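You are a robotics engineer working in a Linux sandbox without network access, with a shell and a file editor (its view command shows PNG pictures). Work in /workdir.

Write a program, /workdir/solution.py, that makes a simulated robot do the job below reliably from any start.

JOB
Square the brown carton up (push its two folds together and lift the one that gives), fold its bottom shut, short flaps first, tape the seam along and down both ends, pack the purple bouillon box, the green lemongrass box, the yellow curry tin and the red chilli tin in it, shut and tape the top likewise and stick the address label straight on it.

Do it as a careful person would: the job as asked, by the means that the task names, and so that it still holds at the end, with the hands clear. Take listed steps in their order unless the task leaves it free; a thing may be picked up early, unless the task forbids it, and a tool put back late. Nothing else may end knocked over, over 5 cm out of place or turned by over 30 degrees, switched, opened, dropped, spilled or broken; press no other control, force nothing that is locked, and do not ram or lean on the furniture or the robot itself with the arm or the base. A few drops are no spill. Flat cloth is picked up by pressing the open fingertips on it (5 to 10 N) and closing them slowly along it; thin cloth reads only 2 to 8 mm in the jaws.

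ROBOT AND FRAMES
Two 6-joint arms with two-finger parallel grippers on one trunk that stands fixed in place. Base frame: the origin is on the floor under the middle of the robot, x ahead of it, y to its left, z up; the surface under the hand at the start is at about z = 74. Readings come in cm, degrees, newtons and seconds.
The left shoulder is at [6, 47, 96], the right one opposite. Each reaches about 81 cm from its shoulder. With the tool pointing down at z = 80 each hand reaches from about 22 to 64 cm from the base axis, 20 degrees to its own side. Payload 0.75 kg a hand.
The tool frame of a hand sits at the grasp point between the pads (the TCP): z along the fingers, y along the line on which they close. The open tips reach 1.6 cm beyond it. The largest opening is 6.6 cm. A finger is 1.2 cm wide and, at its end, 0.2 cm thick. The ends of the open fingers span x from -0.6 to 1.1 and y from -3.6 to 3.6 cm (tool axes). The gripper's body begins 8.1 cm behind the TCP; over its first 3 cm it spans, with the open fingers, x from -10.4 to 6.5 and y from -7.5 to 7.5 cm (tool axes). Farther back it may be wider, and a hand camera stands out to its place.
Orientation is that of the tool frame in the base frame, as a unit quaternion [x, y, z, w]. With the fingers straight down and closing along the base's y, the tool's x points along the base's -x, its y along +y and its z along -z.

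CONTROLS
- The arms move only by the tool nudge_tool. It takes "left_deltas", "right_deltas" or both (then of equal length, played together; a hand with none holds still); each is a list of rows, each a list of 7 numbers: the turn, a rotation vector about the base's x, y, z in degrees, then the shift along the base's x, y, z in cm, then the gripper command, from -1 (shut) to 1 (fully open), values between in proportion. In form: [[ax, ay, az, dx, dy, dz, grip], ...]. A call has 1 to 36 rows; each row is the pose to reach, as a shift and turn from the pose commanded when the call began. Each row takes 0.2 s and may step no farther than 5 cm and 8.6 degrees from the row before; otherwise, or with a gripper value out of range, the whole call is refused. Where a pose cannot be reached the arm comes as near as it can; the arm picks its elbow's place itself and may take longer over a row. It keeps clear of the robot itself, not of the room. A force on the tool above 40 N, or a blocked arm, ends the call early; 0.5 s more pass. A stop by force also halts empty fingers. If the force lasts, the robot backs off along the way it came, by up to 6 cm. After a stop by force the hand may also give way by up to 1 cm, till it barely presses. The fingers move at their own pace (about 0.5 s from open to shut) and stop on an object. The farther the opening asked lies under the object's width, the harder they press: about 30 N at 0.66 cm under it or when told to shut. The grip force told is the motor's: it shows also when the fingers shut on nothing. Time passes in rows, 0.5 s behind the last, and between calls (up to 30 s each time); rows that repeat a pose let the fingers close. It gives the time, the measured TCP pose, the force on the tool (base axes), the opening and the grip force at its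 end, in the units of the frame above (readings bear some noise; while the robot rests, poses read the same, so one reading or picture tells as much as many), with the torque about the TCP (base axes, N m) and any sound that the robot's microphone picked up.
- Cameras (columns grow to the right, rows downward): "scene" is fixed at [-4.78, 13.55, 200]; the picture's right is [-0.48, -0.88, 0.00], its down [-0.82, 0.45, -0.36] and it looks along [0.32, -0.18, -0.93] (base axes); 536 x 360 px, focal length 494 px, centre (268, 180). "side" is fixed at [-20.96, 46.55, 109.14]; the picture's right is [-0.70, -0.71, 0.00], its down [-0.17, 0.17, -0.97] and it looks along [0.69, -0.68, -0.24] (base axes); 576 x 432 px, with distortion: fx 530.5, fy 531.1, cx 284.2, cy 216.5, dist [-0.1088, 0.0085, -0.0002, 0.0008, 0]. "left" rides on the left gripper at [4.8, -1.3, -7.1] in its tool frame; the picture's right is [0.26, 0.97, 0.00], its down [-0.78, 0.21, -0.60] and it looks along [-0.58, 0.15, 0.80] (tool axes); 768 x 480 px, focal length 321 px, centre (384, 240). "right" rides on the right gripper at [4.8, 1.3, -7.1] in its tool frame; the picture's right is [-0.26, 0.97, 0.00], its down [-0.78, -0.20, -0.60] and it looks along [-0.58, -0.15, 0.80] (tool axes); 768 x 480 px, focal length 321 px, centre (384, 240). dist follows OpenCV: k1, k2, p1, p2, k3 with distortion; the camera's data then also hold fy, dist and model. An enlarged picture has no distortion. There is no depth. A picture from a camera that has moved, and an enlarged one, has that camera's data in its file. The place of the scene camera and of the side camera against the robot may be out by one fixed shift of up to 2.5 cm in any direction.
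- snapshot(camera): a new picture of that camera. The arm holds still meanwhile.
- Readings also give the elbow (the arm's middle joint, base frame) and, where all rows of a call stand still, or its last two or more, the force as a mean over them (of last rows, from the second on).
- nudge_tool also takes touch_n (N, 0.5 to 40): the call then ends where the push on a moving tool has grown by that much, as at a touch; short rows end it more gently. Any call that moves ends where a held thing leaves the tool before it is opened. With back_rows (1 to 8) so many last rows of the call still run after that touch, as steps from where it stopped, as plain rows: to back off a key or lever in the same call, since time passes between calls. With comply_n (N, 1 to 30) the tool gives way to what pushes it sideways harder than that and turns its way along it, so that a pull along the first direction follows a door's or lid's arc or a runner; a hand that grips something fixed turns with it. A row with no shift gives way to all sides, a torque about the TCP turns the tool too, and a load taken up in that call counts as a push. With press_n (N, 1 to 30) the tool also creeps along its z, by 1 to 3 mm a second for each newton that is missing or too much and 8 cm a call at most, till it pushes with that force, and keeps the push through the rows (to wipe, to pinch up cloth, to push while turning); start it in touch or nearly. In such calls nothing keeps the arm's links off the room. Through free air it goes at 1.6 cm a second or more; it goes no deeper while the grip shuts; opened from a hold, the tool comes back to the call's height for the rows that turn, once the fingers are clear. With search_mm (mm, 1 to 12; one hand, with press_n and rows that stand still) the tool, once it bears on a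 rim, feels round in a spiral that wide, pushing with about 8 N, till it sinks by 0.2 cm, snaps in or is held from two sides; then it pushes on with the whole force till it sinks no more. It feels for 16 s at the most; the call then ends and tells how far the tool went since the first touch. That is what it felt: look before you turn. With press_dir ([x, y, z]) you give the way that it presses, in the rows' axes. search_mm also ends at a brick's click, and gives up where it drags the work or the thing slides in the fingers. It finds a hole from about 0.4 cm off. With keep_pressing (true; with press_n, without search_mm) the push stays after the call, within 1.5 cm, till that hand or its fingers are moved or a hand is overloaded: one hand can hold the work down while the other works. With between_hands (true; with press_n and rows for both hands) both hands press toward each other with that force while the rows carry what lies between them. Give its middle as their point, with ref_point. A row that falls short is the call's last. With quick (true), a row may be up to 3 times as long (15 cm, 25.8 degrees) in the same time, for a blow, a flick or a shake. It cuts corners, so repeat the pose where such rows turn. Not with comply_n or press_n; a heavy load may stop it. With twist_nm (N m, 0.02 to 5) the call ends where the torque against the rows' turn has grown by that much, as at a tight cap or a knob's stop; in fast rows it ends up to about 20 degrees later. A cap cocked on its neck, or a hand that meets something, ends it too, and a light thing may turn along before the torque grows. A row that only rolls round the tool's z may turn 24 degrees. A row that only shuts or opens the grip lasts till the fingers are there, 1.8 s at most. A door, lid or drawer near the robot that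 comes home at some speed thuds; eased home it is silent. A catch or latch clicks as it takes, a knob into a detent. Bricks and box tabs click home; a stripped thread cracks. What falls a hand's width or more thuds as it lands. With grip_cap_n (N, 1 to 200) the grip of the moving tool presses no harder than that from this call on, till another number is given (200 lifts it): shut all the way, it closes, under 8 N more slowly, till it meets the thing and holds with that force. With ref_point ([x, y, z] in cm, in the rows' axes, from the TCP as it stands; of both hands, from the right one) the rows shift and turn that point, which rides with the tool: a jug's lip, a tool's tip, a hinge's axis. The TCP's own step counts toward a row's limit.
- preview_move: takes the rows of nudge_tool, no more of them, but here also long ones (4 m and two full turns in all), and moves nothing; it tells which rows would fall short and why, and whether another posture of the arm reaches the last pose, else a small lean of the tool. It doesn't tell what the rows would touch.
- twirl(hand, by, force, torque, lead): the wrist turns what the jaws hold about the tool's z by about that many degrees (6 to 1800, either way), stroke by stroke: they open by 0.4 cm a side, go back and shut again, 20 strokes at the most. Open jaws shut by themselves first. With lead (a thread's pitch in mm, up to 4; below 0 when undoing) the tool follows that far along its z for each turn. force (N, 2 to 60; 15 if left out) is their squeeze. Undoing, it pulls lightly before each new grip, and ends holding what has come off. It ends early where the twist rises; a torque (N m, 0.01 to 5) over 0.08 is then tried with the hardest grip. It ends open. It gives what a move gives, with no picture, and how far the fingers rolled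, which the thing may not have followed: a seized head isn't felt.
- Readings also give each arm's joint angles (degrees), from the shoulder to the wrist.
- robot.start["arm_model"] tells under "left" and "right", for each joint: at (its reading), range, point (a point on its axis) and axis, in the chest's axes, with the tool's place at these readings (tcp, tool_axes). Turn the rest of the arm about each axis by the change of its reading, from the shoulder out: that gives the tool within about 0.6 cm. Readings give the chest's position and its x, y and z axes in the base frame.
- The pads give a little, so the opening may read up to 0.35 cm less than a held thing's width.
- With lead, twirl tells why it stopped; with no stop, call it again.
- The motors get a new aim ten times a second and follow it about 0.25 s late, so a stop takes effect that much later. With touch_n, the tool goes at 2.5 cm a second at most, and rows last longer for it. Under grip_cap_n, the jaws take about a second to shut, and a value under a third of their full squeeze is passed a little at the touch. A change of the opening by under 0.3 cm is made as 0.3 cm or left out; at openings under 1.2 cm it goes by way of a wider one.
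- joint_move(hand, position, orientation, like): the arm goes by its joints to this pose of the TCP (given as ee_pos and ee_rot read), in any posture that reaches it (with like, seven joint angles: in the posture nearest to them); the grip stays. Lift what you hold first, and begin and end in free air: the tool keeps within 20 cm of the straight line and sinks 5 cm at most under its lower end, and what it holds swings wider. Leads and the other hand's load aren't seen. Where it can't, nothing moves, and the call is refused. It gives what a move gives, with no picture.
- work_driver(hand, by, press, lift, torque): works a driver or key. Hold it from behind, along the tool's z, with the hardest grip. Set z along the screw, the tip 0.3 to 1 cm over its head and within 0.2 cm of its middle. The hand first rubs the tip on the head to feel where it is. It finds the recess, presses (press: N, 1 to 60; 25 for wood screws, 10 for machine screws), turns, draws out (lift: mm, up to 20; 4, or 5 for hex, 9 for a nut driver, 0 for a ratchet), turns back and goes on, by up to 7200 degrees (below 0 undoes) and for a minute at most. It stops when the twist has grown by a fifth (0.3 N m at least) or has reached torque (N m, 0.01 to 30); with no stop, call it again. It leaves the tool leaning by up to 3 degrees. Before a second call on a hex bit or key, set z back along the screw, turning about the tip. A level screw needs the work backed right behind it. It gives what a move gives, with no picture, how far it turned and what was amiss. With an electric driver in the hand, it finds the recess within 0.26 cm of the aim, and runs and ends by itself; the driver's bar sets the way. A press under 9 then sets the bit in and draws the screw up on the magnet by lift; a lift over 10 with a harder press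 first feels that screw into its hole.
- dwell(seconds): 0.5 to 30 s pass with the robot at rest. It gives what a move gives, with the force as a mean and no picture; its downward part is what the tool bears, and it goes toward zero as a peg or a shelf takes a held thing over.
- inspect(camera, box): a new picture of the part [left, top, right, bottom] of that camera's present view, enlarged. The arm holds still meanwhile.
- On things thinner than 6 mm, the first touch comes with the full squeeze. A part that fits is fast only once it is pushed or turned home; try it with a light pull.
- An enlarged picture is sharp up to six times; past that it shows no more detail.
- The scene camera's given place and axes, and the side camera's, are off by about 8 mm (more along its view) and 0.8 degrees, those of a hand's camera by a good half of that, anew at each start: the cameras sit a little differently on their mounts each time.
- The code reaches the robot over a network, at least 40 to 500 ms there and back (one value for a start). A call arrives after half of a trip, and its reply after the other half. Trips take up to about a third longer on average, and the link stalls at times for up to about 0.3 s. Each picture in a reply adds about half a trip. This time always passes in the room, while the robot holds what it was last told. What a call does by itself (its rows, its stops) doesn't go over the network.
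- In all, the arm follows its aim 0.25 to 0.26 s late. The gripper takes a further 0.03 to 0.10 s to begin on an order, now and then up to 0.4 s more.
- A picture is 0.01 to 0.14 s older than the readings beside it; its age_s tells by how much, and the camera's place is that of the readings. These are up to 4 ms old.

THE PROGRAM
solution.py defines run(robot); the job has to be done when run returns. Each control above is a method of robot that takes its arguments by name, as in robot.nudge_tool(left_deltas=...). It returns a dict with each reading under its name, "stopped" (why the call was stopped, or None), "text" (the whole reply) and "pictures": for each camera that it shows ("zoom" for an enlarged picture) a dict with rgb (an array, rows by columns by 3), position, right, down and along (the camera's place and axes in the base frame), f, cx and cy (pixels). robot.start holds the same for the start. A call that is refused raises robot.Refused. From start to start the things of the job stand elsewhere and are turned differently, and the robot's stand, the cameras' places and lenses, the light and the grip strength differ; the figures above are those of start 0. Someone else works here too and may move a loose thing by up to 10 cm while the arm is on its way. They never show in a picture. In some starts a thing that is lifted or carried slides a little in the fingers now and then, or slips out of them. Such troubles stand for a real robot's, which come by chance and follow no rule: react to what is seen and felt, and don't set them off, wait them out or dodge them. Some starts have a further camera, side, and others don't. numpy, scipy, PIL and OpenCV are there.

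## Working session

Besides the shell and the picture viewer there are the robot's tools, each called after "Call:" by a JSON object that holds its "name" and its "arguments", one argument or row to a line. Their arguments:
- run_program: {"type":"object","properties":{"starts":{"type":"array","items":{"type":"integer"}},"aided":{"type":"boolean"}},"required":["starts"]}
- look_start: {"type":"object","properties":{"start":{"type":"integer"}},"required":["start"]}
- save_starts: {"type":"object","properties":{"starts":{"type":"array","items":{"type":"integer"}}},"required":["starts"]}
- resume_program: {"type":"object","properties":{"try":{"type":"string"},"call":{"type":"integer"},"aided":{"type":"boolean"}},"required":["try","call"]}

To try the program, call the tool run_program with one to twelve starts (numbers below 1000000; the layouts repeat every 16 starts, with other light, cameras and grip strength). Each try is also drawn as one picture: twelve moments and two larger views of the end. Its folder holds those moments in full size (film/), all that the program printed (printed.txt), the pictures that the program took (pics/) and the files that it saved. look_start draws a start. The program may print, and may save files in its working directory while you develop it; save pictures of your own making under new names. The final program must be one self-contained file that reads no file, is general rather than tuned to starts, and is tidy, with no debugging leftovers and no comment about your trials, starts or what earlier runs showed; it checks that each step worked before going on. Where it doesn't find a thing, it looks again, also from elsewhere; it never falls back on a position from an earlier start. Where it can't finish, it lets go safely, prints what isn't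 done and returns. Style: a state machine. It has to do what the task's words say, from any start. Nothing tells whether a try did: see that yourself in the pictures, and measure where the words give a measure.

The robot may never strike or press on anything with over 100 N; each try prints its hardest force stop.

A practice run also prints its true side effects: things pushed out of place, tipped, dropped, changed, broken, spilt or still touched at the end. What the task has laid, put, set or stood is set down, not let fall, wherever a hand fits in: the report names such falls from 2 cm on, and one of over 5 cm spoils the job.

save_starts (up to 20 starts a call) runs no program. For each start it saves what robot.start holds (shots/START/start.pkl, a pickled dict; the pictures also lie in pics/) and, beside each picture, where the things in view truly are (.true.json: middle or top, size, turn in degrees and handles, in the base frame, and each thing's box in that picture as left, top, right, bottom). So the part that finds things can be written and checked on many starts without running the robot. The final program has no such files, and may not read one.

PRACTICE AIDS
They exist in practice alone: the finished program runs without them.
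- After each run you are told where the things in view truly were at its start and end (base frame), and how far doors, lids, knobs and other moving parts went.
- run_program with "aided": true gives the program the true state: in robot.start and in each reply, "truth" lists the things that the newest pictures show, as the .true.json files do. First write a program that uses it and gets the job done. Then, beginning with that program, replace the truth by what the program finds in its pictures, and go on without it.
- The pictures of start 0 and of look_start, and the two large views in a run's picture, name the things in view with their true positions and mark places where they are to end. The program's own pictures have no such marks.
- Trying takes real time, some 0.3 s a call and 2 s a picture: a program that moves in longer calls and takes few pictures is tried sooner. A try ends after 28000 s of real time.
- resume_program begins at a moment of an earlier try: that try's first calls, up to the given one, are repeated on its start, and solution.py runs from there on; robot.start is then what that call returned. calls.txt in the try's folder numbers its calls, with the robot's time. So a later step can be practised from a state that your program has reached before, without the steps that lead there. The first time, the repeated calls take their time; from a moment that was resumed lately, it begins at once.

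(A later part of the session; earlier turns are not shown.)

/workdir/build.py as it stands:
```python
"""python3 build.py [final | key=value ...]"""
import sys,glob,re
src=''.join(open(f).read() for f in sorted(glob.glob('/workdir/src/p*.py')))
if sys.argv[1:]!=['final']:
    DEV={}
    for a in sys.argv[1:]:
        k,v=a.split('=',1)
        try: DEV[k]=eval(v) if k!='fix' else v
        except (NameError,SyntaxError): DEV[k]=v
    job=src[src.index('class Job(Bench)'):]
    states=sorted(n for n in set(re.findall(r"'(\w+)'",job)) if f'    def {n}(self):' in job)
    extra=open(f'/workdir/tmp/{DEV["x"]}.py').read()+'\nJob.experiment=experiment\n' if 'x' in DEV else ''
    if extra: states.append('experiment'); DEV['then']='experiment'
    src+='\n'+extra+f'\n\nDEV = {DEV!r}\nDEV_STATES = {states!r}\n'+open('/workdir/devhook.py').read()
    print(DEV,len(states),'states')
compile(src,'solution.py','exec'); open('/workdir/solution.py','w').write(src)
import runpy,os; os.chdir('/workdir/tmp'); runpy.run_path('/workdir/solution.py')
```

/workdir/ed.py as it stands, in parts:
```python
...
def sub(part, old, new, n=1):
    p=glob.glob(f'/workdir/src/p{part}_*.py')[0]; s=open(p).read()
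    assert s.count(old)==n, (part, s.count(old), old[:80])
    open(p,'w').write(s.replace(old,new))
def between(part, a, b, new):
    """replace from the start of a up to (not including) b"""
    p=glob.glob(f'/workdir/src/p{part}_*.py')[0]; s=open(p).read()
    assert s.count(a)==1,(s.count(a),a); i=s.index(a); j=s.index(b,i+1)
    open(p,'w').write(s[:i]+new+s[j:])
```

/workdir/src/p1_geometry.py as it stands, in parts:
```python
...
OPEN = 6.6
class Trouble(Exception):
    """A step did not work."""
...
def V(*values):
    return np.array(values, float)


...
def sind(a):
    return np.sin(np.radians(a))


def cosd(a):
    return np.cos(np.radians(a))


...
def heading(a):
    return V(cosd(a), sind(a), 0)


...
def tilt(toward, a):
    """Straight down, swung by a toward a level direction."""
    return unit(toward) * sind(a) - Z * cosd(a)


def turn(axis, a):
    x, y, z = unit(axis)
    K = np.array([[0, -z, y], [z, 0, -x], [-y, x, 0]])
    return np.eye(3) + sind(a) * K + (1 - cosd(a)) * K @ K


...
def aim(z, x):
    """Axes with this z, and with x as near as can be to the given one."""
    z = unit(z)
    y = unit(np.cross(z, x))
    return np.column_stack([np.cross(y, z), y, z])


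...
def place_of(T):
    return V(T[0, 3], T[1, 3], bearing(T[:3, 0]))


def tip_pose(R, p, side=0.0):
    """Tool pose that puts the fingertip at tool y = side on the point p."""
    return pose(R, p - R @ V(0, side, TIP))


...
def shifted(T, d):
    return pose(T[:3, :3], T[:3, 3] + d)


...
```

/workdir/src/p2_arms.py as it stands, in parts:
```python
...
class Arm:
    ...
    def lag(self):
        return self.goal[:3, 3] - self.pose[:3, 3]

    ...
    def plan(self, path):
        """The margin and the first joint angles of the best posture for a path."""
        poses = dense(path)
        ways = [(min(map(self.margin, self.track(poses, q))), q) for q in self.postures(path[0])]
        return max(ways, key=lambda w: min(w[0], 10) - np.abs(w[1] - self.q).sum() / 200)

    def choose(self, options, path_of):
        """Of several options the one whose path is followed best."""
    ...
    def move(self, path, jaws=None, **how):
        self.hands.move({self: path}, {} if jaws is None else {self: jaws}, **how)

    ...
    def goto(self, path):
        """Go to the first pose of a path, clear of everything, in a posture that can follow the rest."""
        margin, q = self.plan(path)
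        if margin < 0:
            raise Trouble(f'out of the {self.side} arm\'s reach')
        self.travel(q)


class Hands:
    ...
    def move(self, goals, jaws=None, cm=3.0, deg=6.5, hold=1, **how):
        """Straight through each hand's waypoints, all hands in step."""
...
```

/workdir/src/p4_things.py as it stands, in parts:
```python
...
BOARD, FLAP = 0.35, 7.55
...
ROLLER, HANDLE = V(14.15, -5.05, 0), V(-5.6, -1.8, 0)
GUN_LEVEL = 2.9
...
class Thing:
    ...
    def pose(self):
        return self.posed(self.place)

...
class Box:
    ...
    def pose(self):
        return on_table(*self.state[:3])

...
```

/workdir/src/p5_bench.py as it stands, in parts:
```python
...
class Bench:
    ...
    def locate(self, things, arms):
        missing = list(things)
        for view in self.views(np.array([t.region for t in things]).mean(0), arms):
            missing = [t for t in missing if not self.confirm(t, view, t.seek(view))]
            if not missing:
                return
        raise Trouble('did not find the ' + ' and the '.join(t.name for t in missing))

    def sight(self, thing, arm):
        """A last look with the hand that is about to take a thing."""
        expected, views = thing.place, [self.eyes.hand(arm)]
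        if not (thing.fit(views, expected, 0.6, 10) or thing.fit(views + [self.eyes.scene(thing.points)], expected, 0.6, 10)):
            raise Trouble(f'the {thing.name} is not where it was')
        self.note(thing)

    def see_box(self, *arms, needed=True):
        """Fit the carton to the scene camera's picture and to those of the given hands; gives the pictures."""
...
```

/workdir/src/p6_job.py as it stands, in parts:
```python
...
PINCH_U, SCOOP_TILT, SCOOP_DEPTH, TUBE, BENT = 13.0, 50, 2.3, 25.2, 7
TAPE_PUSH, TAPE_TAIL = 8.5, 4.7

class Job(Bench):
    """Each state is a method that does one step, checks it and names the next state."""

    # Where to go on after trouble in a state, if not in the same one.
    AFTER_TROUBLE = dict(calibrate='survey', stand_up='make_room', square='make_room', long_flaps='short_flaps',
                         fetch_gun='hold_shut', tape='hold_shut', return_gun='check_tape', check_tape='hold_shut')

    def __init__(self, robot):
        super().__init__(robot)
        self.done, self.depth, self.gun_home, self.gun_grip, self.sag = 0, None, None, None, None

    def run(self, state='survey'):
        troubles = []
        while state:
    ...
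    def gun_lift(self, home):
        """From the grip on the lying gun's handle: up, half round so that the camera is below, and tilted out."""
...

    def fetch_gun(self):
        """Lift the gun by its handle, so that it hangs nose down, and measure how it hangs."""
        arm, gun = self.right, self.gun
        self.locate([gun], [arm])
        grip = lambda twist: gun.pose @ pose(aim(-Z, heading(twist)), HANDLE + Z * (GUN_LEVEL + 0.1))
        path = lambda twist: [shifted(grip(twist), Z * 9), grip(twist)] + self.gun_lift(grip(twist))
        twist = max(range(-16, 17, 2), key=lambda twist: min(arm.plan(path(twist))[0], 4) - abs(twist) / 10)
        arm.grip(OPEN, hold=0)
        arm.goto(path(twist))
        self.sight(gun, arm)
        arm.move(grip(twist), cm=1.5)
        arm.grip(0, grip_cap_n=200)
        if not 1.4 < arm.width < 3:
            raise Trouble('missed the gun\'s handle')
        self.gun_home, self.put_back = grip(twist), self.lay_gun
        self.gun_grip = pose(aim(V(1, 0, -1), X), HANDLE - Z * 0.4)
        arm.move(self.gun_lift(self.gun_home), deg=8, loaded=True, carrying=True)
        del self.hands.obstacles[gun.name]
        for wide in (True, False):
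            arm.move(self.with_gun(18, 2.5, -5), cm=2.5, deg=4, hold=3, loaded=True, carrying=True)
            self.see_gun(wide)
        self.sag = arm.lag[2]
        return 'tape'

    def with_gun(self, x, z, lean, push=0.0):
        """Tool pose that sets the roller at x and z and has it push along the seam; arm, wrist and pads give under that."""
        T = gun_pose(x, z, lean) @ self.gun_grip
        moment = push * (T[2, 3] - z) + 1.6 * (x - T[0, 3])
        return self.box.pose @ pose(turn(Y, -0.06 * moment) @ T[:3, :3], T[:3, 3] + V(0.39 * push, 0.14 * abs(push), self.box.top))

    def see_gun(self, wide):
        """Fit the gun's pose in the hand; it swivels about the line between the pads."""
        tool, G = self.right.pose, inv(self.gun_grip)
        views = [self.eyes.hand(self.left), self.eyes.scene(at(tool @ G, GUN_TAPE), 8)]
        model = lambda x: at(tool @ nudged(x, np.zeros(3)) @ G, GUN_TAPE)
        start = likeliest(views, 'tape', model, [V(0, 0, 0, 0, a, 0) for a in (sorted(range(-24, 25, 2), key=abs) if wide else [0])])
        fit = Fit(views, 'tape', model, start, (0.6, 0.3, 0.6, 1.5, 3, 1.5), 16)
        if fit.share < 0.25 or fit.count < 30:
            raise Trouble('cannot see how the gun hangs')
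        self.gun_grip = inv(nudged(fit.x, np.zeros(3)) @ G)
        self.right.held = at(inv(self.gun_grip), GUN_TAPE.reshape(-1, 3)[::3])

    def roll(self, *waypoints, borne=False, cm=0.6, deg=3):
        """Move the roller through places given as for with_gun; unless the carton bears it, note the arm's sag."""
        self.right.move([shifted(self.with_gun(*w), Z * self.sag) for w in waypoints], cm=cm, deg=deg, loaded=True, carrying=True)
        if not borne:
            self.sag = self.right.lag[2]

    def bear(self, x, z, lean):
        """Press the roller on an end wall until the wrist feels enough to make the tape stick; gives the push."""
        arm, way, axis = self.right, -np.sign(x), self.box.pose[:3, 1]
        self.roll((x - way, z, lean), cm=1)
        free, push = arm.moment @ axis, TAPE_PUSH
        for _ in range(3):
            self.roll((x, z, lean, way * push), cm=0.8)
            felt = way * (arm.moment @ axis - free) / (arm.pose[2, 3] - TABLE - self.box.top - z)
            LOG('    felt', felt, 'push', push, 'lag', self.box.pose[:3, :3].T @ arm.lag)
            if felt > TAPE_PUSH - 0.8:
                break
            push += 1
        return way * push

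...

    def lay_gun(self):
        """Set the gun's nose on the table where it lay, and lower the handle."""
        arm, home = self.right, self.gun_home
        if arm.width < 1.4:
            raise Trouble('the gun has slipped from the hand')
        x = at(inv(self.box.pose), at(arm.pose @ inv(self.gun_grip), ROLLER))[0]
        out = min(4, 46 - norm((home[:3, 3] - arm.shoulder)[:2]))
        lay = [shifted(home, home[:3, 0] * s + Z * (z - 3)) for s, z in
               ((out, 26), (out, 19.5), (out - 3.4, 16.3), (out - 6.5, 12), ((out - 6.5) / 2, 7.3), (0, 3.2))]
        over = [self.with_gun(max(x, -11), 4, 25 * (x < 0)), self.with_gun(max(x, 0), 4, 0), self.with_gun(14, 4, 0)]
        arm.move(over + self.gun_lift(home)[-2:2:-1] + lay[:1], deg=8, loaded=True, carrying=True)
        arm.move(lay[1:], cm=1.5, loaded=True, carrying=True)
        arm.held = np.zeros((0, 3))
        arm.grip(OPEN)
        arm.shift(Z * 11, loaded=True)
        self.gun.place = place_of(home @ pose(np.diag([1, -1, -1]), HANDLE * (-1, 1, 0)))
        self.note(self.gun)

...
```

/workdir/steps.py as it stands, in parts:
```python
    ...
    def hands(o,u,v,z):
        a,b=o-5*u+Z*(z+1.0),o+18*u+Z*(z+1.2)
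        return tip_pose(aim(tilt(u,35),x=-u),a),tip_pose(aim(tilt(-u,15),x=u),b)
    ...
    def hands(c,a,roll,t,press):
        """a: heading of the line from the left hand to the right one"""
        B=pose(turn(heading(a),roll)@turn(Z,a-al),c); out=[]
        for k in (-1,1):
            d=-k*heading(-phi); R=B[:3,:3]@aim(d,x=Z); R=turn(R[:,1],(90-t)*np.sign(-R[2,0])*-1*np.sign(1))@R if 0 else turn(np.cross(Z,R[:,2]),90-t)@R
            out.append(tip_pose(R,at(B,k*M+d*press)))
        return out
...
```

```bash
cd /workdir && cat tmp/x2.py | head -30; grep -h "alpha\|tape share" runs/094*/log.txt | cut -c1-200; cat ed.py; sed -n 283,305p src/p6_job.py
```

```text
def experiment(self):
    left, right = self.hands.arms; box = self.box
    alpha = lambda: np.degrees(np.arccos(self.gun_grip[0, 2]))
    #cv2.imwrite('x_poster.png', _tap.inspect(camera='scene', box=[90, 0, 300, 130])['pictures']['zoom']['rgb'][..., ::-1])
    end = 11 + BOARD + 1.2
    def swivel(goal):
        miss = alpha() - goal
        right.grip(0, grip_cap_n=6)
        LOG('   grip', _tap.last['right_grip_force'])
        right.move(right.goal @ pose(turn(Y, miss + 10 * np.sign(miss))), deg=3, loaded=True, carrying=True)
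        right.grip(0, grip_cap_n=200)
        LOG('   grip', _tap.last['right_grip_force'])
        self.gun_grip = self.gun_grip @ pose(turn(Y, miss))
        for wide in (True, False):
            right.move(self.with_gun(18, 2.5, -5), cm=2.5, deg=4, hold=3, loaded=True, carrying=True)
            self.see_gun(wide); LOG('   alpha', alpha(), self.gun_grip[:3, 3])
        self.sag = right.lag[2]
    def ramp(x, z, lean, pushes):
        way = -np.sign(x)
        self.roll((x - way, z, lean), cm=1)
        for p in pushes:
            self.roll((x, z, lean, way * p), cm=0.8)
            LOG(f'      lean {lean} push {p} lag', box.pose[:3, :3].T @ right.lag)
        self.eyes.scene(box.points); g = _tap.truth.get('red tape gun')
        if g: LOG('      centre-tcp', box.pose[:3, :3].T @ (V(*g['centre']) - right.pose[:3, 3]), _true_box())
        self.roll((x - way, z, lean), cm=1)
    swivel(37)
    left.shift(-Z * 1.2, cm=1, loaded=True)
    self.roll((end + 2, -3, -20), cm=1.5)
    ramp(end, -4.7, -28, (4, 5, 6, 7, 8, 9, 10, 11, 12))
    fit 230_001 tape share 0.52 n 107 x[0.8 0. 0.1 0.1 -0.8 -0.1] sd 0.14 roll [58.9 -32.5 102.3] roller [53.4 -28.2 92.6] | gun [58.4, -31.5, 106.2] 152.0 t89
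   alpha 36.18967242213265 [-6.6 -2.6 -0.8]
    fit 233_002 tape share 0.52 n 106 x[0. 0. -0.1 0.1 -0.3 -0.2] sd 0.14 roll [59.2 -32.1 103.6] roller [53.8 -27.7 93.8] | gun [58.8, -31.0, 107.4] 152.0 t89
   alpha 35.93363774230887 [-6.5 -2.6 -0.9]
"""from ed import *: sub(part, old, new)"""
import glob
def sub(part, old, new, n=1):
    p=glob.glob(f'/workdir/src/p{part}_*.py')[0]; s=open(p).read()
    assert s.count(old)==n, (part, s.count(old), old[:80])
    open(p,'w').write(s.replace(old,new))
def between(part, a, b, new):
    """replace from the start of a up to (not including) b"""
    p=glob.glob(f'/workdir/src/p{part}_*.py')[0]; s=open(p).read()
    assert s.count(a)==1,(s.count(a),a); i=s.index(a); j=s.index(b,i+1)
    open(p,'w').write(s[:i]+new+s[j:])
        self.see_box(arm)
        arm.move(self.box.hinge(k) @ flap_pinch(self.box.flaps[k], *how, 5.3, x), cm=1.5)
        arm.grip(0)
        if arm.width < 0.06:
            raise Trouble('missed the flap')
        return lambda a, r=5.3: flap_pinch(a, *how, r, x)

    def centre_box(self):
        """Slide the carton by its front flap to where both hands can work on it."""
        box, arm = self.box, self.right
        if norm(box.state[:2] - self.work[:2]) < 1.5 and abs(wrap(box.state[2] - self.work[2])) < 5.5:
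            return
        pinch = self.pinch_flap(arm, FRONT, 3, (-30, -15, 0, 15, 30), self.work)
        start, K = box.pose, inv(box.pose) @ arm.goal
        arm.move([blend(start, on_table(*self.work), t) @ K for t in np.linspace(0, 1, 7)[1:]], cm=2, loaded=True)
        box.state[:3] = self.work
        arm.grip(3)
        arm.move(box.hinge(FRONT) @ pinch(box.flaps[FRONT], 12), loaded=True)
        self.see_box(arm)

    def short_flaps(self):
        """Fold each short flap right round to its wall, so that it stays level; the other hand steadies the carton."""
        left, right = self.hands.arms
```

```bash
cd /workdir && for s in 32 34 35 36 38 39; do echo "--- $s"; grep -n '^!!' runs/093_start$s/log.txt | cut -c1-140; done; grep -n "STOP" runs/093_start*/log.txt | cut -c1-250
```

```text
--- 32
133:!! make_room: stopped in row 4 (left hand): the force on the tool passed its limit at 40 N (the readings are from after the stop); the c
750:!! pack: the arm found no way
1022:!! The carton is packed, taped and labelled.
--- 34
365:!! check_tape: the tape does not cover the seam and both ends
465:!! check_tape: the tape does not cover the seam and both ends
490:!! fetch_gun: out of the right arm's reach
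518:!! fetch_gun: out of the right arm's reach
546:!! fetch_gun: out of the right arm's reach
574:!! fetch_gun: out of the right arm's reach
602:!! fetch_gun out of the right arm's reach
--- 35
540:!! pack: the purple bouillon box is not where it was
565:!! pack: no way to get at the purple bouillon box
587:!! pack: no way to get at the purple bouillon box
609:!! pack: no way to get at the purple bouillon box
631:!! pack: no way to get at the purple bouillon box
634:!! Not done: pack the goods, fold its top, tape its top, stick the label on.
--- 36
875:!! check_tape: the tape does not cover the seam and both ends
975:!! check_tape: the tape does not cover the seam and both ends
1075:!! check_tape: the tape does not cover the seam and both ends
1175:!! check_tape: the tape does not cover the seam and both ends
1273:!! check_tape: the tape does not cover the seam and both ends
1276:!! Not done: tape its top, stick the label on.
--- 38
415:!! open_top: the carton does not look as it should
854:!! tape: the blade did not cut the tape
915:!! tape: out of the left arm's reach
971:!! tape: out of the left arm's reach
1027:!! tape: out of the left arm's reach
1083:!! tape: out of the left arm's reach
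1093:!! Not done: tape its top, stick the label on.
--- 39
166:!! make_room: stopped in row 4 (left hand): the held thing left the tool; the commanded pose is now the measured one
167:!! while letting go: lost the yellow curry tin
423:!! short_flaps: stopped in row 8 (left hand): the held thing left the tool; the commanded pose is now the measured one
459:!! short_flaps: stopped in row 6 (left hand): the held thing left the tool; the commanded pose is now the measured one
559:!! fetch_gun: stopped in row 4 (right hand): the held thing left the tool; the commanded pose is now the measured one
560:!! while letting go: the gun has slipped from the hand
632:!! tape: the blade did not cut the tape
1309:!! The carton is packed, taped and labelled.
runs/093_start32/log.txt:127:89 94s take:1137<make_room:1365 nudge L4 tip[44.3 1.1 77.9] lag[1.2 1.2 -2.6] a3 F[-5 5 4] w6.54 STOP stopped in row 4 (left hand): the force on the tool passed its limit at 40 N (the readings are from after the stop); th
runs/093_start38/log.txt:236:169 229s short_flaps:1536 nudge L28 tip[31.6 -9.1 86.9] lag[0 0.2 -0.3] a1 F[-2 3 2] w2.46 STOP stopped in row 26 (left hand): the held thing left the tool; the commanded pose is now the measured one
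runs/093_start39/log.txt:160:114 138s take:1145<make_room:1365 nudge L4 tip[42.5 2.7 80.5] lag[0.1 -0.2 0.4] a1 F[5 -4 0] w0.00 STOP stopped in row 4 (left hand): the held thing left the tool; the commanded pose is now the measured one
runs/093_start39/log.txt:415:290 380s short_flaps:1536 nudge L28 tip[32.3 -8.6 88.2] lag[-0.3 0.6 -1.6] a2 F[2 -2 1] w2.53 STOP stopped in row 25 (left hand): the held thing left the tool; the commanded pose is now the measured one
runs/093_start39/log.txt:416:291 383s short_flaps:1536 nudge L10 tip[32.5 -8.8 89 ] lag[-0.4 0.7 -2.3] a3 F[-0 -2 2] w2.53 STOP stopped in row 7 (left hand): the held thing left the tool; the commanded pose is now the measured one
runs/093_start39/log.txt:417:292 385s short_flaps:1536 nudge L10 tip[32.6 -8.6 89.2] lag[-0.5 0.6 -2.5] a3 F[1 0 2] w2.51 STOP stopped in row 8 (left hand): the held thing left the tool; the commanded pose is now the measured one
runs/093_start39/log.txt:451:316 426s short_flaps:1536 nudge L28 tip[32.7 -9.1 87.7] lag[0.1 0.5 -1.1] a1 F[-1 -1 2] w2.44 STOP stopped in row 25 (left hand): the held thing left the tool; the commanded pose is now the measured one
runs/093_start39/log.txt:452:317 429s short_flaps:1536 nudge L8 tip[33.1 -9.4 88.3] lag[-0.2 0.7 -1.6] a2 F[0 -0 -0] w2.35 STOP stopped in row 6 (left hand): the held thing left the tool; the commanded pose is now the measured one
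runs/093_start39/log.txt:453:318 431s short_flaps:1536 nudge L8 tip[33.1 -9.2 88.6] lag[-0.3 0.5 -2 ] a3 F[0 -0 -0] w2.35 STOP stopped in row 6 (left hand): the held thing left the tool; the commanded pose is now the measured one
runs/093_start39/log.txt:553:389 536s fetch_gun:1632 nudge R36 tip[36.6 -52.5 86.2] lag[10.2 5.5 28.4] a136 F[2 -0 1] w0.00 STOP stopped in row 4 (right hand): the held thing left the tool; the commanded pose is now the measured one
```

```bash
cd /workdir && sed -n 115,134p runs/093_start32/log.txt | cut -c1-220; echo; sed -n 405,424p runs/093_start39/log.txt | cut -c1-200; echo; sed -n 543,580p runs/093_start39/log.txt | cut -c1-200; echo; sed -n 515,566p runs/093_start35/log.txt | cut -c1-220
```

```text
80 83s confirm:1039<make_room:1360 inspe scene
    fit 080_030 yellow share 0.88 n 53 x[45. 1.8 -0. ] sd 0.07 | tin [44.7, 1.9, 75.9] -104.0 t0
81 83s confirm:1039<make_room:1360 inspe scene
    fit 081_031 red share 0.88 n 50 x[36. 1.9 -0. ] sd 0.07 | tin [35.7, 1.9, 75.8] -130.0 t0 | gun [50.0, -53.5, 76.9] -9.0 t0
82 86s take:1130<make_room:1365 nudge L1 tip[33 70 104.9] lag[0.1 0 0.1] a0 F[0 0 -0] w6.59
83 87s take:1131<make_room:1365 joint L0 tip[46 61.9 113.7] q[-15 -15 100 -13 52 -17]
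84 89s take:1131<make_room:1365 joint L0 tip[44.6 2.1 80.5] q[46 49 61 9 59 -38]
85 90s take:1132<make_room:1365 nudge L2 tip[44.7 2.1 79.2] lag[0.3 -0.2 0.6] a1 F[-8 8 3] w6.58
86 90s sight:1055<make_room:1365 snaps left
    fit 086_032 yellow share 0.89 n 47 x[44.9 2.1 -0. ] sd 0.07 | tin [44.7, 1.9, 75.9] -104.0 t0
87 91s take:1135<make_room:1365 nudge L2 tip[44.2 1.8 78.1] lag[0.7 0.2 0 ] a1 F[0 -2 5] w6.54
88 92s take:1136<make_room:1365 nudge L2 tip[44.3 1.7 78.1] lag[1.2 0.5 0 ] a1 F[-14 12 5] w6.50
89 94s take:1137<make_room:1365 nudge L4 tip[44.3 1.1 77.9] lag[1.2 1.2 -2.6] a3 F[-5 5 4] w6.54 STOP stopped in row 4 (left hand): the force on the tool passed its limit at 40 N (the readings are from after the stop); t
    make_room:1365 <genexpr>:1365 move_aside:1178 move_good:1168 take:1137 shift:330 move:327 move:440 play:423
90 94s inspe scene
91 94s snaps left
92 94s snaps right
      truth front[ 40.6 -16.9  74.2] yaw -94.0 tilt 0 f0 l0 sq2
!! make_room: stopped in row 4 (left hand): the force on the tool passed its limit at 40 N (the readings are from after the stop); the commanded pose is now the measured one
93 95s clear:1235<let_go:1243 nudge R2 tip[32.9 -69.3 104.6] lag[-0.1 -0.2 0.2] a1 F[-2 2 -2] w6.59

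284 363s see_box:1062<short_flaps:1525 snaps right
    fit 284_081 card share 0.71 n 449 x[40. -15. -45.1 83.4 -1.9 20.8 -0.8 -3.3 1.7 0.4 2.1 0.4] sd 0.04
      truth front[33.7 -19.9 86.6] yaw -45.0 tilt 90 mid[39.7 -15.1 86.6] b-4 f-0 l1 r19 sq83
285 366s short_flaps:1526 nudge L6 tip[29 -5.1 87.4] lag[0.1 -0.4 0.7] a1 F[-3 8 0] w6.55 R6 tip[51.1 -24.6 96 ] lag[0 -0.1 -0 ] a0 F[4 2 3] w6.60
286 371s short_flaps:1536 nudge R25 tip[48.5 -21.2 86.8] lag[0 -0.1 -0.2] a0 F[-4 -1 4] w2.25
287 371s see_box:1062<short_flaps:1532 inspe scene
288 371s see_box:1062<short_flaps:1532 snaps left
    fit 288_082 card share 0.87 n 380 x[40.2 -14.4 -46.5 88.7 -3.1 90.7 -3. -3.4 7.2 0.4 2.2 -0.2] sd 0.04
      truth front[34.3 -19.5 86.7] yaw -47.0 tilt 90 mid[40.1 -14.4 86.7] b-4 f-0 l1 r158 sq87
289 374s short_flaps:1533 nudge L5 tip[28.2 -3.3 95 ] lag[-0.2 -0.2 -0.3] a1 F[1 -1 -5] w6.55
290 380s short_flaps:1536 nudge L28 tip[32.3 -8.6 88.2] lag[-0.3 0.6 -1.6] a2 F[2 -2 1] w2.53 STOP stopped in row 25 (left hand): the held thing left the tool; the commanded pose is now the measured o
291 383s short_flaps:1536 nudge L10 tip[32.5 -8.8 89 ] lag[-0.4 0.7 -2.3] a3 F[-0 -2 2] w2.53 STOP stopped in row 7 (left hand): the held thing left the tool; the commanded pose is now the measured on
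292 385s short_flaps:1536 nudge L10 tip[32.6 -8.6 89.2] lag[-0.5 0.6 -2.5] a3 F[1 0 2] w2.51 STOP stopped in row 8 (left hand): the held thing left the tool; the commanded pose is now the measured one
    short_flaps:1536 play:324 play:423
293 385s inspe scene
294 385s snaps left
295 385s snaps right
      truth front[ 34.8 -19.9  86.7] yaw -47.0 tilt 90 mid[ 40.7 -15.   86.7] b-4 f-2 l131 r158 sq87
!! short_flaps: stopped in row 8 (left hand): the held thing left the tool; the commanded pose is now the measured one
296 387s clear:1235<let_go:1243 nudge R2 tip[49.1 -21.8 86.7] lag[-0 -0 -0] a0 F[-4 0 0] w4.83

== fetch_gun at call 379 t 526 cpu 35
382 526s views:1025<fetch_gun:1619 snaps scene
383 526s confirm:1039<fetch_gun:1619 inspe scene
    fit 383_096 red share 0.81 n 109 x[41.9 -50.8 -3.9] sd 0.05 | tin [44.3, 13.0, 75.8] 22.0 t0
384 528s fetch_gun:1623 nudge R1 tip[33.2 -69.5 105 ] lag[0.1 -0 0 ] a0 F[3 -2 0] w6.60
385 531s fetch_gun:1624 joint R0 tip[36.1 -52.3 84.3] q[-10 4 127 -0 49 172]
386 531s sight:1055<fetch_gun:1625 snaps right
    fit 386_097 red share 0.98 n 90 x[42. -51. -3.7] sd 0.10 | tin [44.3, 13.0, 75.8] 22.0 t0 | gun [41.7, -51.1, 76.9] -4.0 t0
387 533s fetch_gun:1626 nudge R7 tip[36.2 -52.4 75.3] lag[0.1 -0 0.1] a0 F[1 0 3] w6.60
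388 534s fetch_gun:1627 nudge R2 tip[36.2 -52.4 75.3] lag[0.1 -0 0.1] a0 F[4 1 3] w2.21
389 536s fetch_gun:1632 nudge R36 tip[36.6 -52.5 86.2] lag[10.2 5.5 28.4] a136 F[2 -0 1] w0.00 STOP stopped in row 4 (right hand): the held thing left the tool; the commanded pose is now the measured 
    fetch_gun:1632 move:327 move:440 play:423
390 536s inspe scene
391 536s snaps left
392 536s snaps right
      truth front[ 35.8 -20.8  86.6] yaw -42.0 tilt 90 mid[ 41.2 -15.3  86.6] b88 f88 l90 r96 sq87
!! fetch_gun: stopped in row 4 (right hand): the held thing left the tool; the commanded pose is now the measured one
!! while letting go: the gun has slipped from the hand
393 538s clear:1235<let_go:1243 nudge R2 tip[36.6 -52.5 86.4] lag[-0.1 -0 -0.2] a0 F[1 0 -4] w2.51
394 539s clear:1235<let_go:1243 nudge L2 tip[38.4 -13.2 94.9] lag[-0.4 1 -2.3] a3 F[-2 0 -3] w6.60
395 542s clear:1238<let_go:1243 nudge L8 tip[36.4 -11.4 105.3] lag[-0.5 1.4 -4 ] a5 F[0 0 -5] w6.60
396 545s park:1012<let_go:1243 joint R0 tip[33.1 -69.4 104.7] q[-41 -24 121 3 49 2]
397 546s park:1012<let_go:1243 joint L0 tip[56.7 22.9 127.5] q[28 1 76 -15 30 19]
398 549s park:1012<let_go:1243 joint L0 tip[33.2 69.9 105.1] q[-39 -24 120 -1 49 -1]
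== hold_shut at call 398 t 549 cpu 36
399 549s see_box:1062<hold_shut:1755 inspe scene
    fit 399_098 card share 0.86 n 259 x[41.4 -15. -41.8 87.1 92.1 86.3 93.2 90. 6. -4.1 2.3 1.9] sd 0.05
      truth front[35.9 -20.8 86.6] yaw -42.0 tilt 90 
400 550s hold_shut:1757 nudge L1 tip[33.1 69.9 105.2] lag[0.1 0 -0.1] a0 F[1 1 -3] w6.60
401 551s hold_shut:1758 joint L0 tip[47.3 51.6 110.4] q[-9 -20 112 9 40 14]
402 554s hold_shut:1758 joint L0 tip[37.2 -11.6 98.8] q[68 37 57 -24 48 35]
403 557s hold_shut:1759 nudge L14 tip[37.1 -12 92.3] lag[-0.4 1.1 -3.2] a4 F[2 -7 17] w6.60
404 557s see_box:1062<hold_shut:1761 inspe scene
405 557s see_box:1062<hold_shut:1761 snaps left
    fit 405_099 card share 0.91 n 401 x[41.4 -15. -41.5 86.8 90.8 87.9 92.3 90. 6.3 -4.1 2.3 1.9] sd 0.03
      truth front[36. -20.7 86.6] yaw -42.0 tilt 90 mid[41.4 -15.2 86.6] b90 f89 l90 r96 sq88
== fetch_gun at call 403 t 557 cpu 36
406 557s views:1025<fetch_gun:1619 snaps scene

      truth front[45.5 -8.8 79.2] yaw -49.0 tilt 90 
374 689s find_inside:1878<pack:1837 inspe scene
375 689s views:1025<pack:1839 snaps scene
376 689s confirm:1039<pack:1839 inspe scene
    fit 376_084 purple share 1.00 n 78 x[28. 4.3 104.9] sd 0.05 | box [28.2, 4.8, 75.6] -76.0 t0
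377 689s confirm:1039<pack:1839 inspe scene
    fit 377_085 green share 0.99 n 78 x[31.3 21.1 20.8] sd 0.06 | box [31.7, 21.8, 75.7] -159.0 t0
378 689s confirm:1039<pack:1839 inspe scene
    fit 378_086 yellow share 0.81 n 48 x[35.1 10.4 0. ] sd 0.07 | tin [35.4, 10.9, 75.9] 41.0 t0
379 689s confirm:1039<pack:1839 inspe scene
    fit 379_087 red share 0.90 n 52 x[44.1 10. -0. ] sd 0.07 | tin [44.3, 10.4, 75.8] -164.0 t0
380 695s take:1130<pack:1845 nudge R1 tip[32.6 -69.5 104.5] lag[0.1 -0 -0.4] a0 F[2 -2 0] w6.60
381 700s take:1131<pack:1845 joint R0 tip[43 -5.3 123.9] q[41 1 79 34 35 -42]
382 702s take:1131<pack:1845 joint R0 tip[15.1 -17.9 148.6] q[58 -35 83 38 36 -20]
383 705s take:1131<pack:1845 joint R0 tip[28.1 3.1 79.9] q[64 45 69 6 62 -43]
384 706s take:1132<pack:1845 nudge R2 tip[28.1 3.4 78.9] lag[0.1 0.2 0.3] a1 F[-4 -5 2] w6.60
385 706s sight:1055<pack:1845 snaps right
    fit 385_088 purple share 0.22 n 19 x[27.2 4.5 106.5] sd 0.19 | box [24.3, 14.0, 75.6] -75.0 t0
386 706s sight:1056<pack:1845 inspe scene
    fit 386_089 purple share 0.14 n 19 x[27.2 4.6 106.6] sd 0.19 | box [24.3, 14.0, 75.6] -75.0 t0
    pack:1845 take:1133 sight:1057
387 706s inspe scene
388 706s snaps left
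389 706s snaps right
      truth front[45.5 -8.8 79.2] yaw -49.0 tilt 90 mid[ 40.  -14.2  79.2] b-25 f-25 l-0 sq87
!! pack: the purple bouillon box is not where it was
390 711s clear:1235<let_go:1243 nudge R2 tip[28.1 3.4 78.8] lag[-0 0 0.1] a0 F[2 4 2] w6.60
391 713s clear:1238<let_go:1243 nudge R8 tip[28.2 2.9 88.8] lag[0.1 -0 0.1] a0 F[0 1 -4] w6.60
392 715s clear:1235<let_go:1243 nudge L2 tip[32.8 69 105 ] lag[0.1 -0 -0.1] a0 F[1 1 -2] w6.60
393 717s park:1012<let_go:1243 joint R0 tip[50.6 -20.9 120.6] q[29 -2 79 3 48 -43]
394 719s park:1012<let_go:1243 joint R0 tip[32.9 -69.6 104.7] q[-40 -24 120 -1 50 0]
== pack at call 394 t 719 cpu 30
395 719s see_box:1062<pack:1836 inspe scene
    fit 395_090 card share 0.94 n 252 x[39.9 -14.6 -48.2 92.7 -24.9 0.8 -23.5 0.9 89.9 90. 90. 90. ] sd 0.05
      truth front[45.5 -8.8 79.2] yaw -49.0 tilt 90 
396 719s find_inside:1878<pack:1837 inspe scene
397 719s views:1025<pack:1839 snaps scene
398 719s confirm:1039<pack:1839 inspe scene
    fit 398_091 purple share 1.00 n 78 x[24. 13.5 105.8] sd 0.05 | box [24.3, 14.0, 75.6] -75.0 t0
399 719s confirm:1039<pack:1839 inspe scene
    fit 399_092 green share 1.00 n 74 x[31.3 21.1 21.2] sd 0.07 | box [31.7, 21.8, 75.7] -159.0 t0
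400 719s confirm:1039<pack:1839 inspe scene
    fit 400_093 yellow share 0.86 n 51 x[35.1 10.4 0. ] sd 0.07 | tin [35.4, 10.9, 75.9] 41.0 t0
401 719s confirm:1039<pack:1839 inspe scene
    fit 401_094 red share 0.91 n 53 x[44.1 10. 0. ] sd 0.07 | tin [44.3, 10.4, 75.8] -164.0 t0
    pack:1842 bring_in_reach:1194
402 719s inspe scene
403 719s snaps left
404 719s snaps right
      truth front[45.5 -8.8 79.2] yaw -49.0 tilt 90 
!! pack: no way to get at the purple bouillon box
405 727s clear:1235<let_go:1243 nudge R2 tip[32.8 -69.5 104.7] lag[0.1 -0.1 -0 ] a0 F[2 -2 -2] w6.60
```

```bash
cd /workdir && python3 - <<'EOF'
from ed import *
sub(6,"TAPE_PUSH, TAPE_TAIL = 8.5, 4.7","GUN_ANGLE, TAPE_PUSH, TAPE_TAIL = 50, 4.0, 4.7")
sub(6,"self.done, self.depth, self.gun_home, self.gun_grip, self.sag = 0, None, None, None, None",
      "self.done, self.depth, self.gun_rest, self.gun_home, self.gun_grip, self.sag = 0, None, None, None, None, None")
between(6,"    def fetch_gun(self):","    def with_gun(self",'''    def fetch_gun(self):
        """Lift the gun by its handle, so that it hangs nose down. After a slip it still goes back to where it first lay."""
        arm, gun = self.right, self.gun
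        self.locate([gun], [arm])
        grip = lambda T, twist: T @ pose(aim(-Z, heading(twist)), HANDLE + Z * (GUN_LEVEL + 0.1))
        path = lambda twist: [shifted(grip(gun.pose, twist), Z * 9), grip(gun.pose, twist)] + self.gun_lift(grip(gun.pose, twist))
        twist = max(range(-16, 17, 2), key=lambda twist: min(arm.plan(path(twist))[0], 4) - abs(twist) / 10)
        arm.grip(OPEN, hold=0)
        arm.goto(path(twist))
        self.sight(gun, arm)
        arm.move(grip(gun.pose, twist), cm=1.5)
        arm.grip(0, grip_cap_n=200)
        if not 1.4 < arm.width < 3:
            raise Trouble('missed the gun\\'s handle')
        if self.gun_home is None:
            self.gun_home = grip(gun.pose, twist)
        self.gun_grip, self.put_back = pose(aim(V(cosd(GUN_ANGLE), 0, -sind(GUN_ANGLE)), X), HANDLE - Z * 0.4), self.lay_gun
        arm.move(path(twist)[2:], deg=8, loaded=True, carrying=True)
        del self.hands.obstacles[gun.name]
        return 'hang_gun'

    def hang_gun(self):
        """Measure how the gun hangs; in a lighter grip, swivel it to the angle at which the arm reaches both ends of the carton."""
        arm = self.right
        for swivels in range(3):
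            for wide in (True, False):
                arm.move(self.with_gun(18, 2.5, -5), cm=2.5, deg=4, hold=3, loaded=True, carrying=True)
                self.see_gun(wide)
            miss = np.degrees(np.arccos(self.gun_grip[0, 2])) - GUN_ANGLE
            if abs(miss) < 5 or swivels == 2:
                break
            arm.grip(0, grip_cap_n=6)
            arm.move(arm.goal @ pose(turn(Y, miss + 10 * np.sign(miss))), deg=3, loaded=True, carrying=True)
            arm.grip(0, grip_cap_n=200)
            self.gun_grip = self.gun_grip @ pose(turn(Y, miss))
        self.sag = arm.lag[2]
        return 'tape'

''')
sub(6,"self.done, self.depth, self.gun_rest, self.gun_home, self.gun_grip, self.sag = 0, None, None, None, None, None","self.done, self.depth, self.gun_home, self.gun_grip, self.sag = 0, None, None, None, None")
sub(6,"sorted(range(-24, 25, 2), key=abs)","sorted(range(-30, 37, 2), key=abs)")
between(6,"    def bear(self","    def lay_gun(self",'''    def hear(self, sound, otherwise):
        if sound not in self.hands.heard:
            raise Trouble(otherwise)

    def tape(self):
        """Roll the tape up the right wall, along the seam and down the left wall, then tip the blade into it.
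        Tape that is being laid is heard ripping off its roll."""
        left, right = self.hands.arms
        end = 11 + BOARD + 1.2
        self.roll((end + 2.5, -3.5, -12), (end + 1, -TAPE_TAIL, -12), cm=1.2)
        self.roll((end, -TAPE_TAIL, -12, -TAPE_PUSH), cm=0.8)
        self.roll((end, -TAPE_TAIL, -12, -TAPE_PUSH), (end, 0.3, -12, -TAPE_PUSH), (end, 2.5, -8), (10, 2.2, 5), borne=True)
        self.hear('rip', 'the tape did not stick to the right wall')
        self.see_box(left, needed=False)
        self.roll((10, -1, 5), (1, -1, 5), borne=True)
        self.hear('rip', 'the tape did not stick to the seam')
        top = self.box.pose @ pose(p=Z * self.box.top)
        brace = lambda camera, y, z: top @ tip_pose(aim(tilt(V(0.45, -1, 0), 52), camera * V(1, 0.45, 0)), V(-4, y, z), camera * OPEN / 2)
        way = lambda camera: [brace(camera, 11, 7), brace(camera, 8, 2.5), brace(camera, 5.3, 1.2), brace(camera, 5.8, -3.3)]
        left.move([shifted(left.goal, Z * 8), shifted(left.goal, top[:3, :3] @ V(-4, 6, 11))], OPEN, cm=1.5, loaded=True)
        camera = left.choose((1, -1), way)
        left.goto(way(camera))
        left.move(way(camera)[1:], cm=1.2, loaded=True)
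        self.see_box(left, needed=False)
        self.roll((-10.2, -1, 8), (-10.2, 1.8, 8), borne=True)
        self.roll((-end - 0.5, 1.8, 58), (-end - 1, -0.8, 58), cm=2, deg=5)
        self.roll((-end, -0.8, 58, TAPE_PUSH), (-end - 1, -1, 58), borne=True, cm=0.8)
        self.roll((-end - 1, -2.4, 58), cm=1)
        self.roll((-end, -2.4, 58, TAPE_PUSH), (-end, -TAPE_TAIL, 58, TAPE_PUSH))
        for lean in (40, 32, 24, 16):
            self.roll((-end, -TAPE_TAIL, lean, TAPE_PUSH * 0.8), borne=True)
            if 'snap' in self.hands.heard:
                break
        self.hear('snap', 'the blade did not cut the tape')
        self.roll((-14.5, -4.5, 35), (-15, 2.5, 42), cm=1.5, deg=6)
        left.move(way(camera)[2::-1], loaded=True)
        return 'return_gun'

''')
sub(6,"""        self.gun.place = place_of(home @ pose(np.diag([1, -1, -1]), HANDLE * (-1, 1, 0)))
""","""        self.gun.place, self.gun_home = place_of(home @ pose(np.diag([1, -1, -1]), HANDLE * (-1, 1, 0))), None
""")
sub(6,"fetch_gun='hold_shut', tape=","fetch_gun='hold_shut', hang_gun='hold_shut', tape=")
EOF
python3 build.py src=093_start34 call=215 state=tape then=hang_gun stop=turn_over troubles=0 "probe=('tape',)"
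```

```text
{'src': '093_start34', 'call': 215, 'state': 'tape', 'then': 'hang_gun', 'stop': 'turn_over', 'troubles': 0, 'probe': ('tape',)} 19 states
```

Call:
{"name": "resume_program", "arguments": {
  "try": "093_start34",
  "call": 215,
  "aided": true
}}

```text
start 34: the program ran to its end; ended at 443 s after 81 calls; force stops 0; side effects: none; picture: runs/099_start34/film.png
truly, at the start (base frame, cm): brown carton middle [41.9, -12.9, 74.2], turned -96.0 degrees; purple bouillon box middle [27.1, 11.5, 75.6], turned -2.0 degrees; brown carton inside top [37.4, -12.4, 81.8], turned -96.0 degrees; green lemongrass box middle [29.8, 23.0, 75.7], turned 155.0 degrees; yellow curry tin middle [44.5, 10.6, 75.9], turned -79.0 degrees; red chilli tin middle [46.4, 19.6, 75.8], turned -160.0 degrees; address label middle [55.1, 8.5, 81.5], turned -84.0 degrees; brown carton front bottom flap middle [33.0, -11.9, 74.2], turned to 0.0 degrees (shut 90.0, open 0.0); brown carton left bottom flap middle [33.8, -8.4, 74.8], turned to 0.0 degrees (shut 90.0, open 0.0); brown carton back bottom flap middle [31.4, -26.8, 75.1], turned to 0.0 degrees (shut 90.0, open 0.0); brown carton left wall middle [42.3, -9.4, 74.8], turned to 2.0 degrees (shut 90.0, open 0.0); blue toothpick holder middle [26.2, 33.5, 76.9], turned -90.0 degrees; brown carton back wall middle [40.2, -27.8, 75.1], turned to 178.0 degrees (shut 90.0, open 0.0); brown carton right bottom flap middle [31.4, -30.3, 74.4], turned to -0.0 degrees (shut 90.0, open 0.0); black pepper shaker middle [33.4, 36.5, 76.8], turned -90.0 degrees; brown carton right wall middle [39.8, -31.3, 74.4], turned to 2.0 degrees (shut 90.0, open 0.0)
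truly, at the end (base frame, cm): brown carton middle [35.8, -21.6, 86.6], turned -38.0 degrees; purple bouillon box middle [27.1, 11.5, 75.6], turned -2.0 degrees; brown carton inside top [40.6, -15.6, 91.1], turned -38.0 degrees; green lemongrass box middle [29.8, 23.0, 75.7], turned 155.0 degrees; yellow curry tin middle [44.5, 10.6, 75.9], turned -79.0 degrees; red chilli tin middle [46.4, 19.6, 75.8], turned -160.0 degrees; address label middle [55.1, 8.5, 81.5], turned -84.0 degrees; wooden leg middle [36.1, -68.8, 78.0], turned -90.0 degrees; wooden leg middle [36.1, -74.4, 78.0], turned -90.0 degrees; wooden leg middle [36.1, -63.2, 78.0], turned -90.0 degrees; wooden leg middle [36.1, -80.0, 78.0], turned -90.0 degrees; thumb nut middle [29.1, -66.9, 74.6], turned -90.0 degrees; thumb nut middle [29.1, -72.5, 74.6], turned -90.0 degrees; thumb nut middle [29.1, -61.3, 74.6], turned -90.0 degrees; green dip pot middle [26.2, 57.2, 75.8], turned -90.0 degrees; snuffer lid middle [27.1, -80.4, 75.1], turned -90.0 degrees
truly, parts that move: brown carton front bottom flap turns from 90 (shut) to 0 (open) degrees: 0 at the start, 0 to 90.4 on the way, 90.3 at the end; brown carton left bottom flap turns from 90 (shut) to 0 (open) degrees: 0 at the start, 0 to 92.4 on the way, 92.4 at the end; brown carton back bottom flap turns from 90 (shut) to 0 (open) degrees: 0 at the start, 0 to 90.5 on the way, 90.5 at the end; brown carton left wall turns from 90 (shut) to 0 (open) degrees: 2 at the start, 2 to 87.4 on the way, 87.4 at the end; brown carton back wall turns from 90 (shut) to 0 (open) degrees: 178 at the start, 92.6 to 178 on the way, 92.6 at the end; brown carton right bottom flap turns from 90 (shut) to 0 (open) degrees: -0 at the start, -0 to 96 on the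 way, 96 at the end; brown carton right wall turns from 90 (shut) to 0 (open) degrees: 2 at the start, 2 to 87.4 on the way, 87.4 at the end; brown carton left top flap turns from 90 (shut) to 0 (open) degrees: -0 at the start, -0 to -0 on the way, -0 at the end
```

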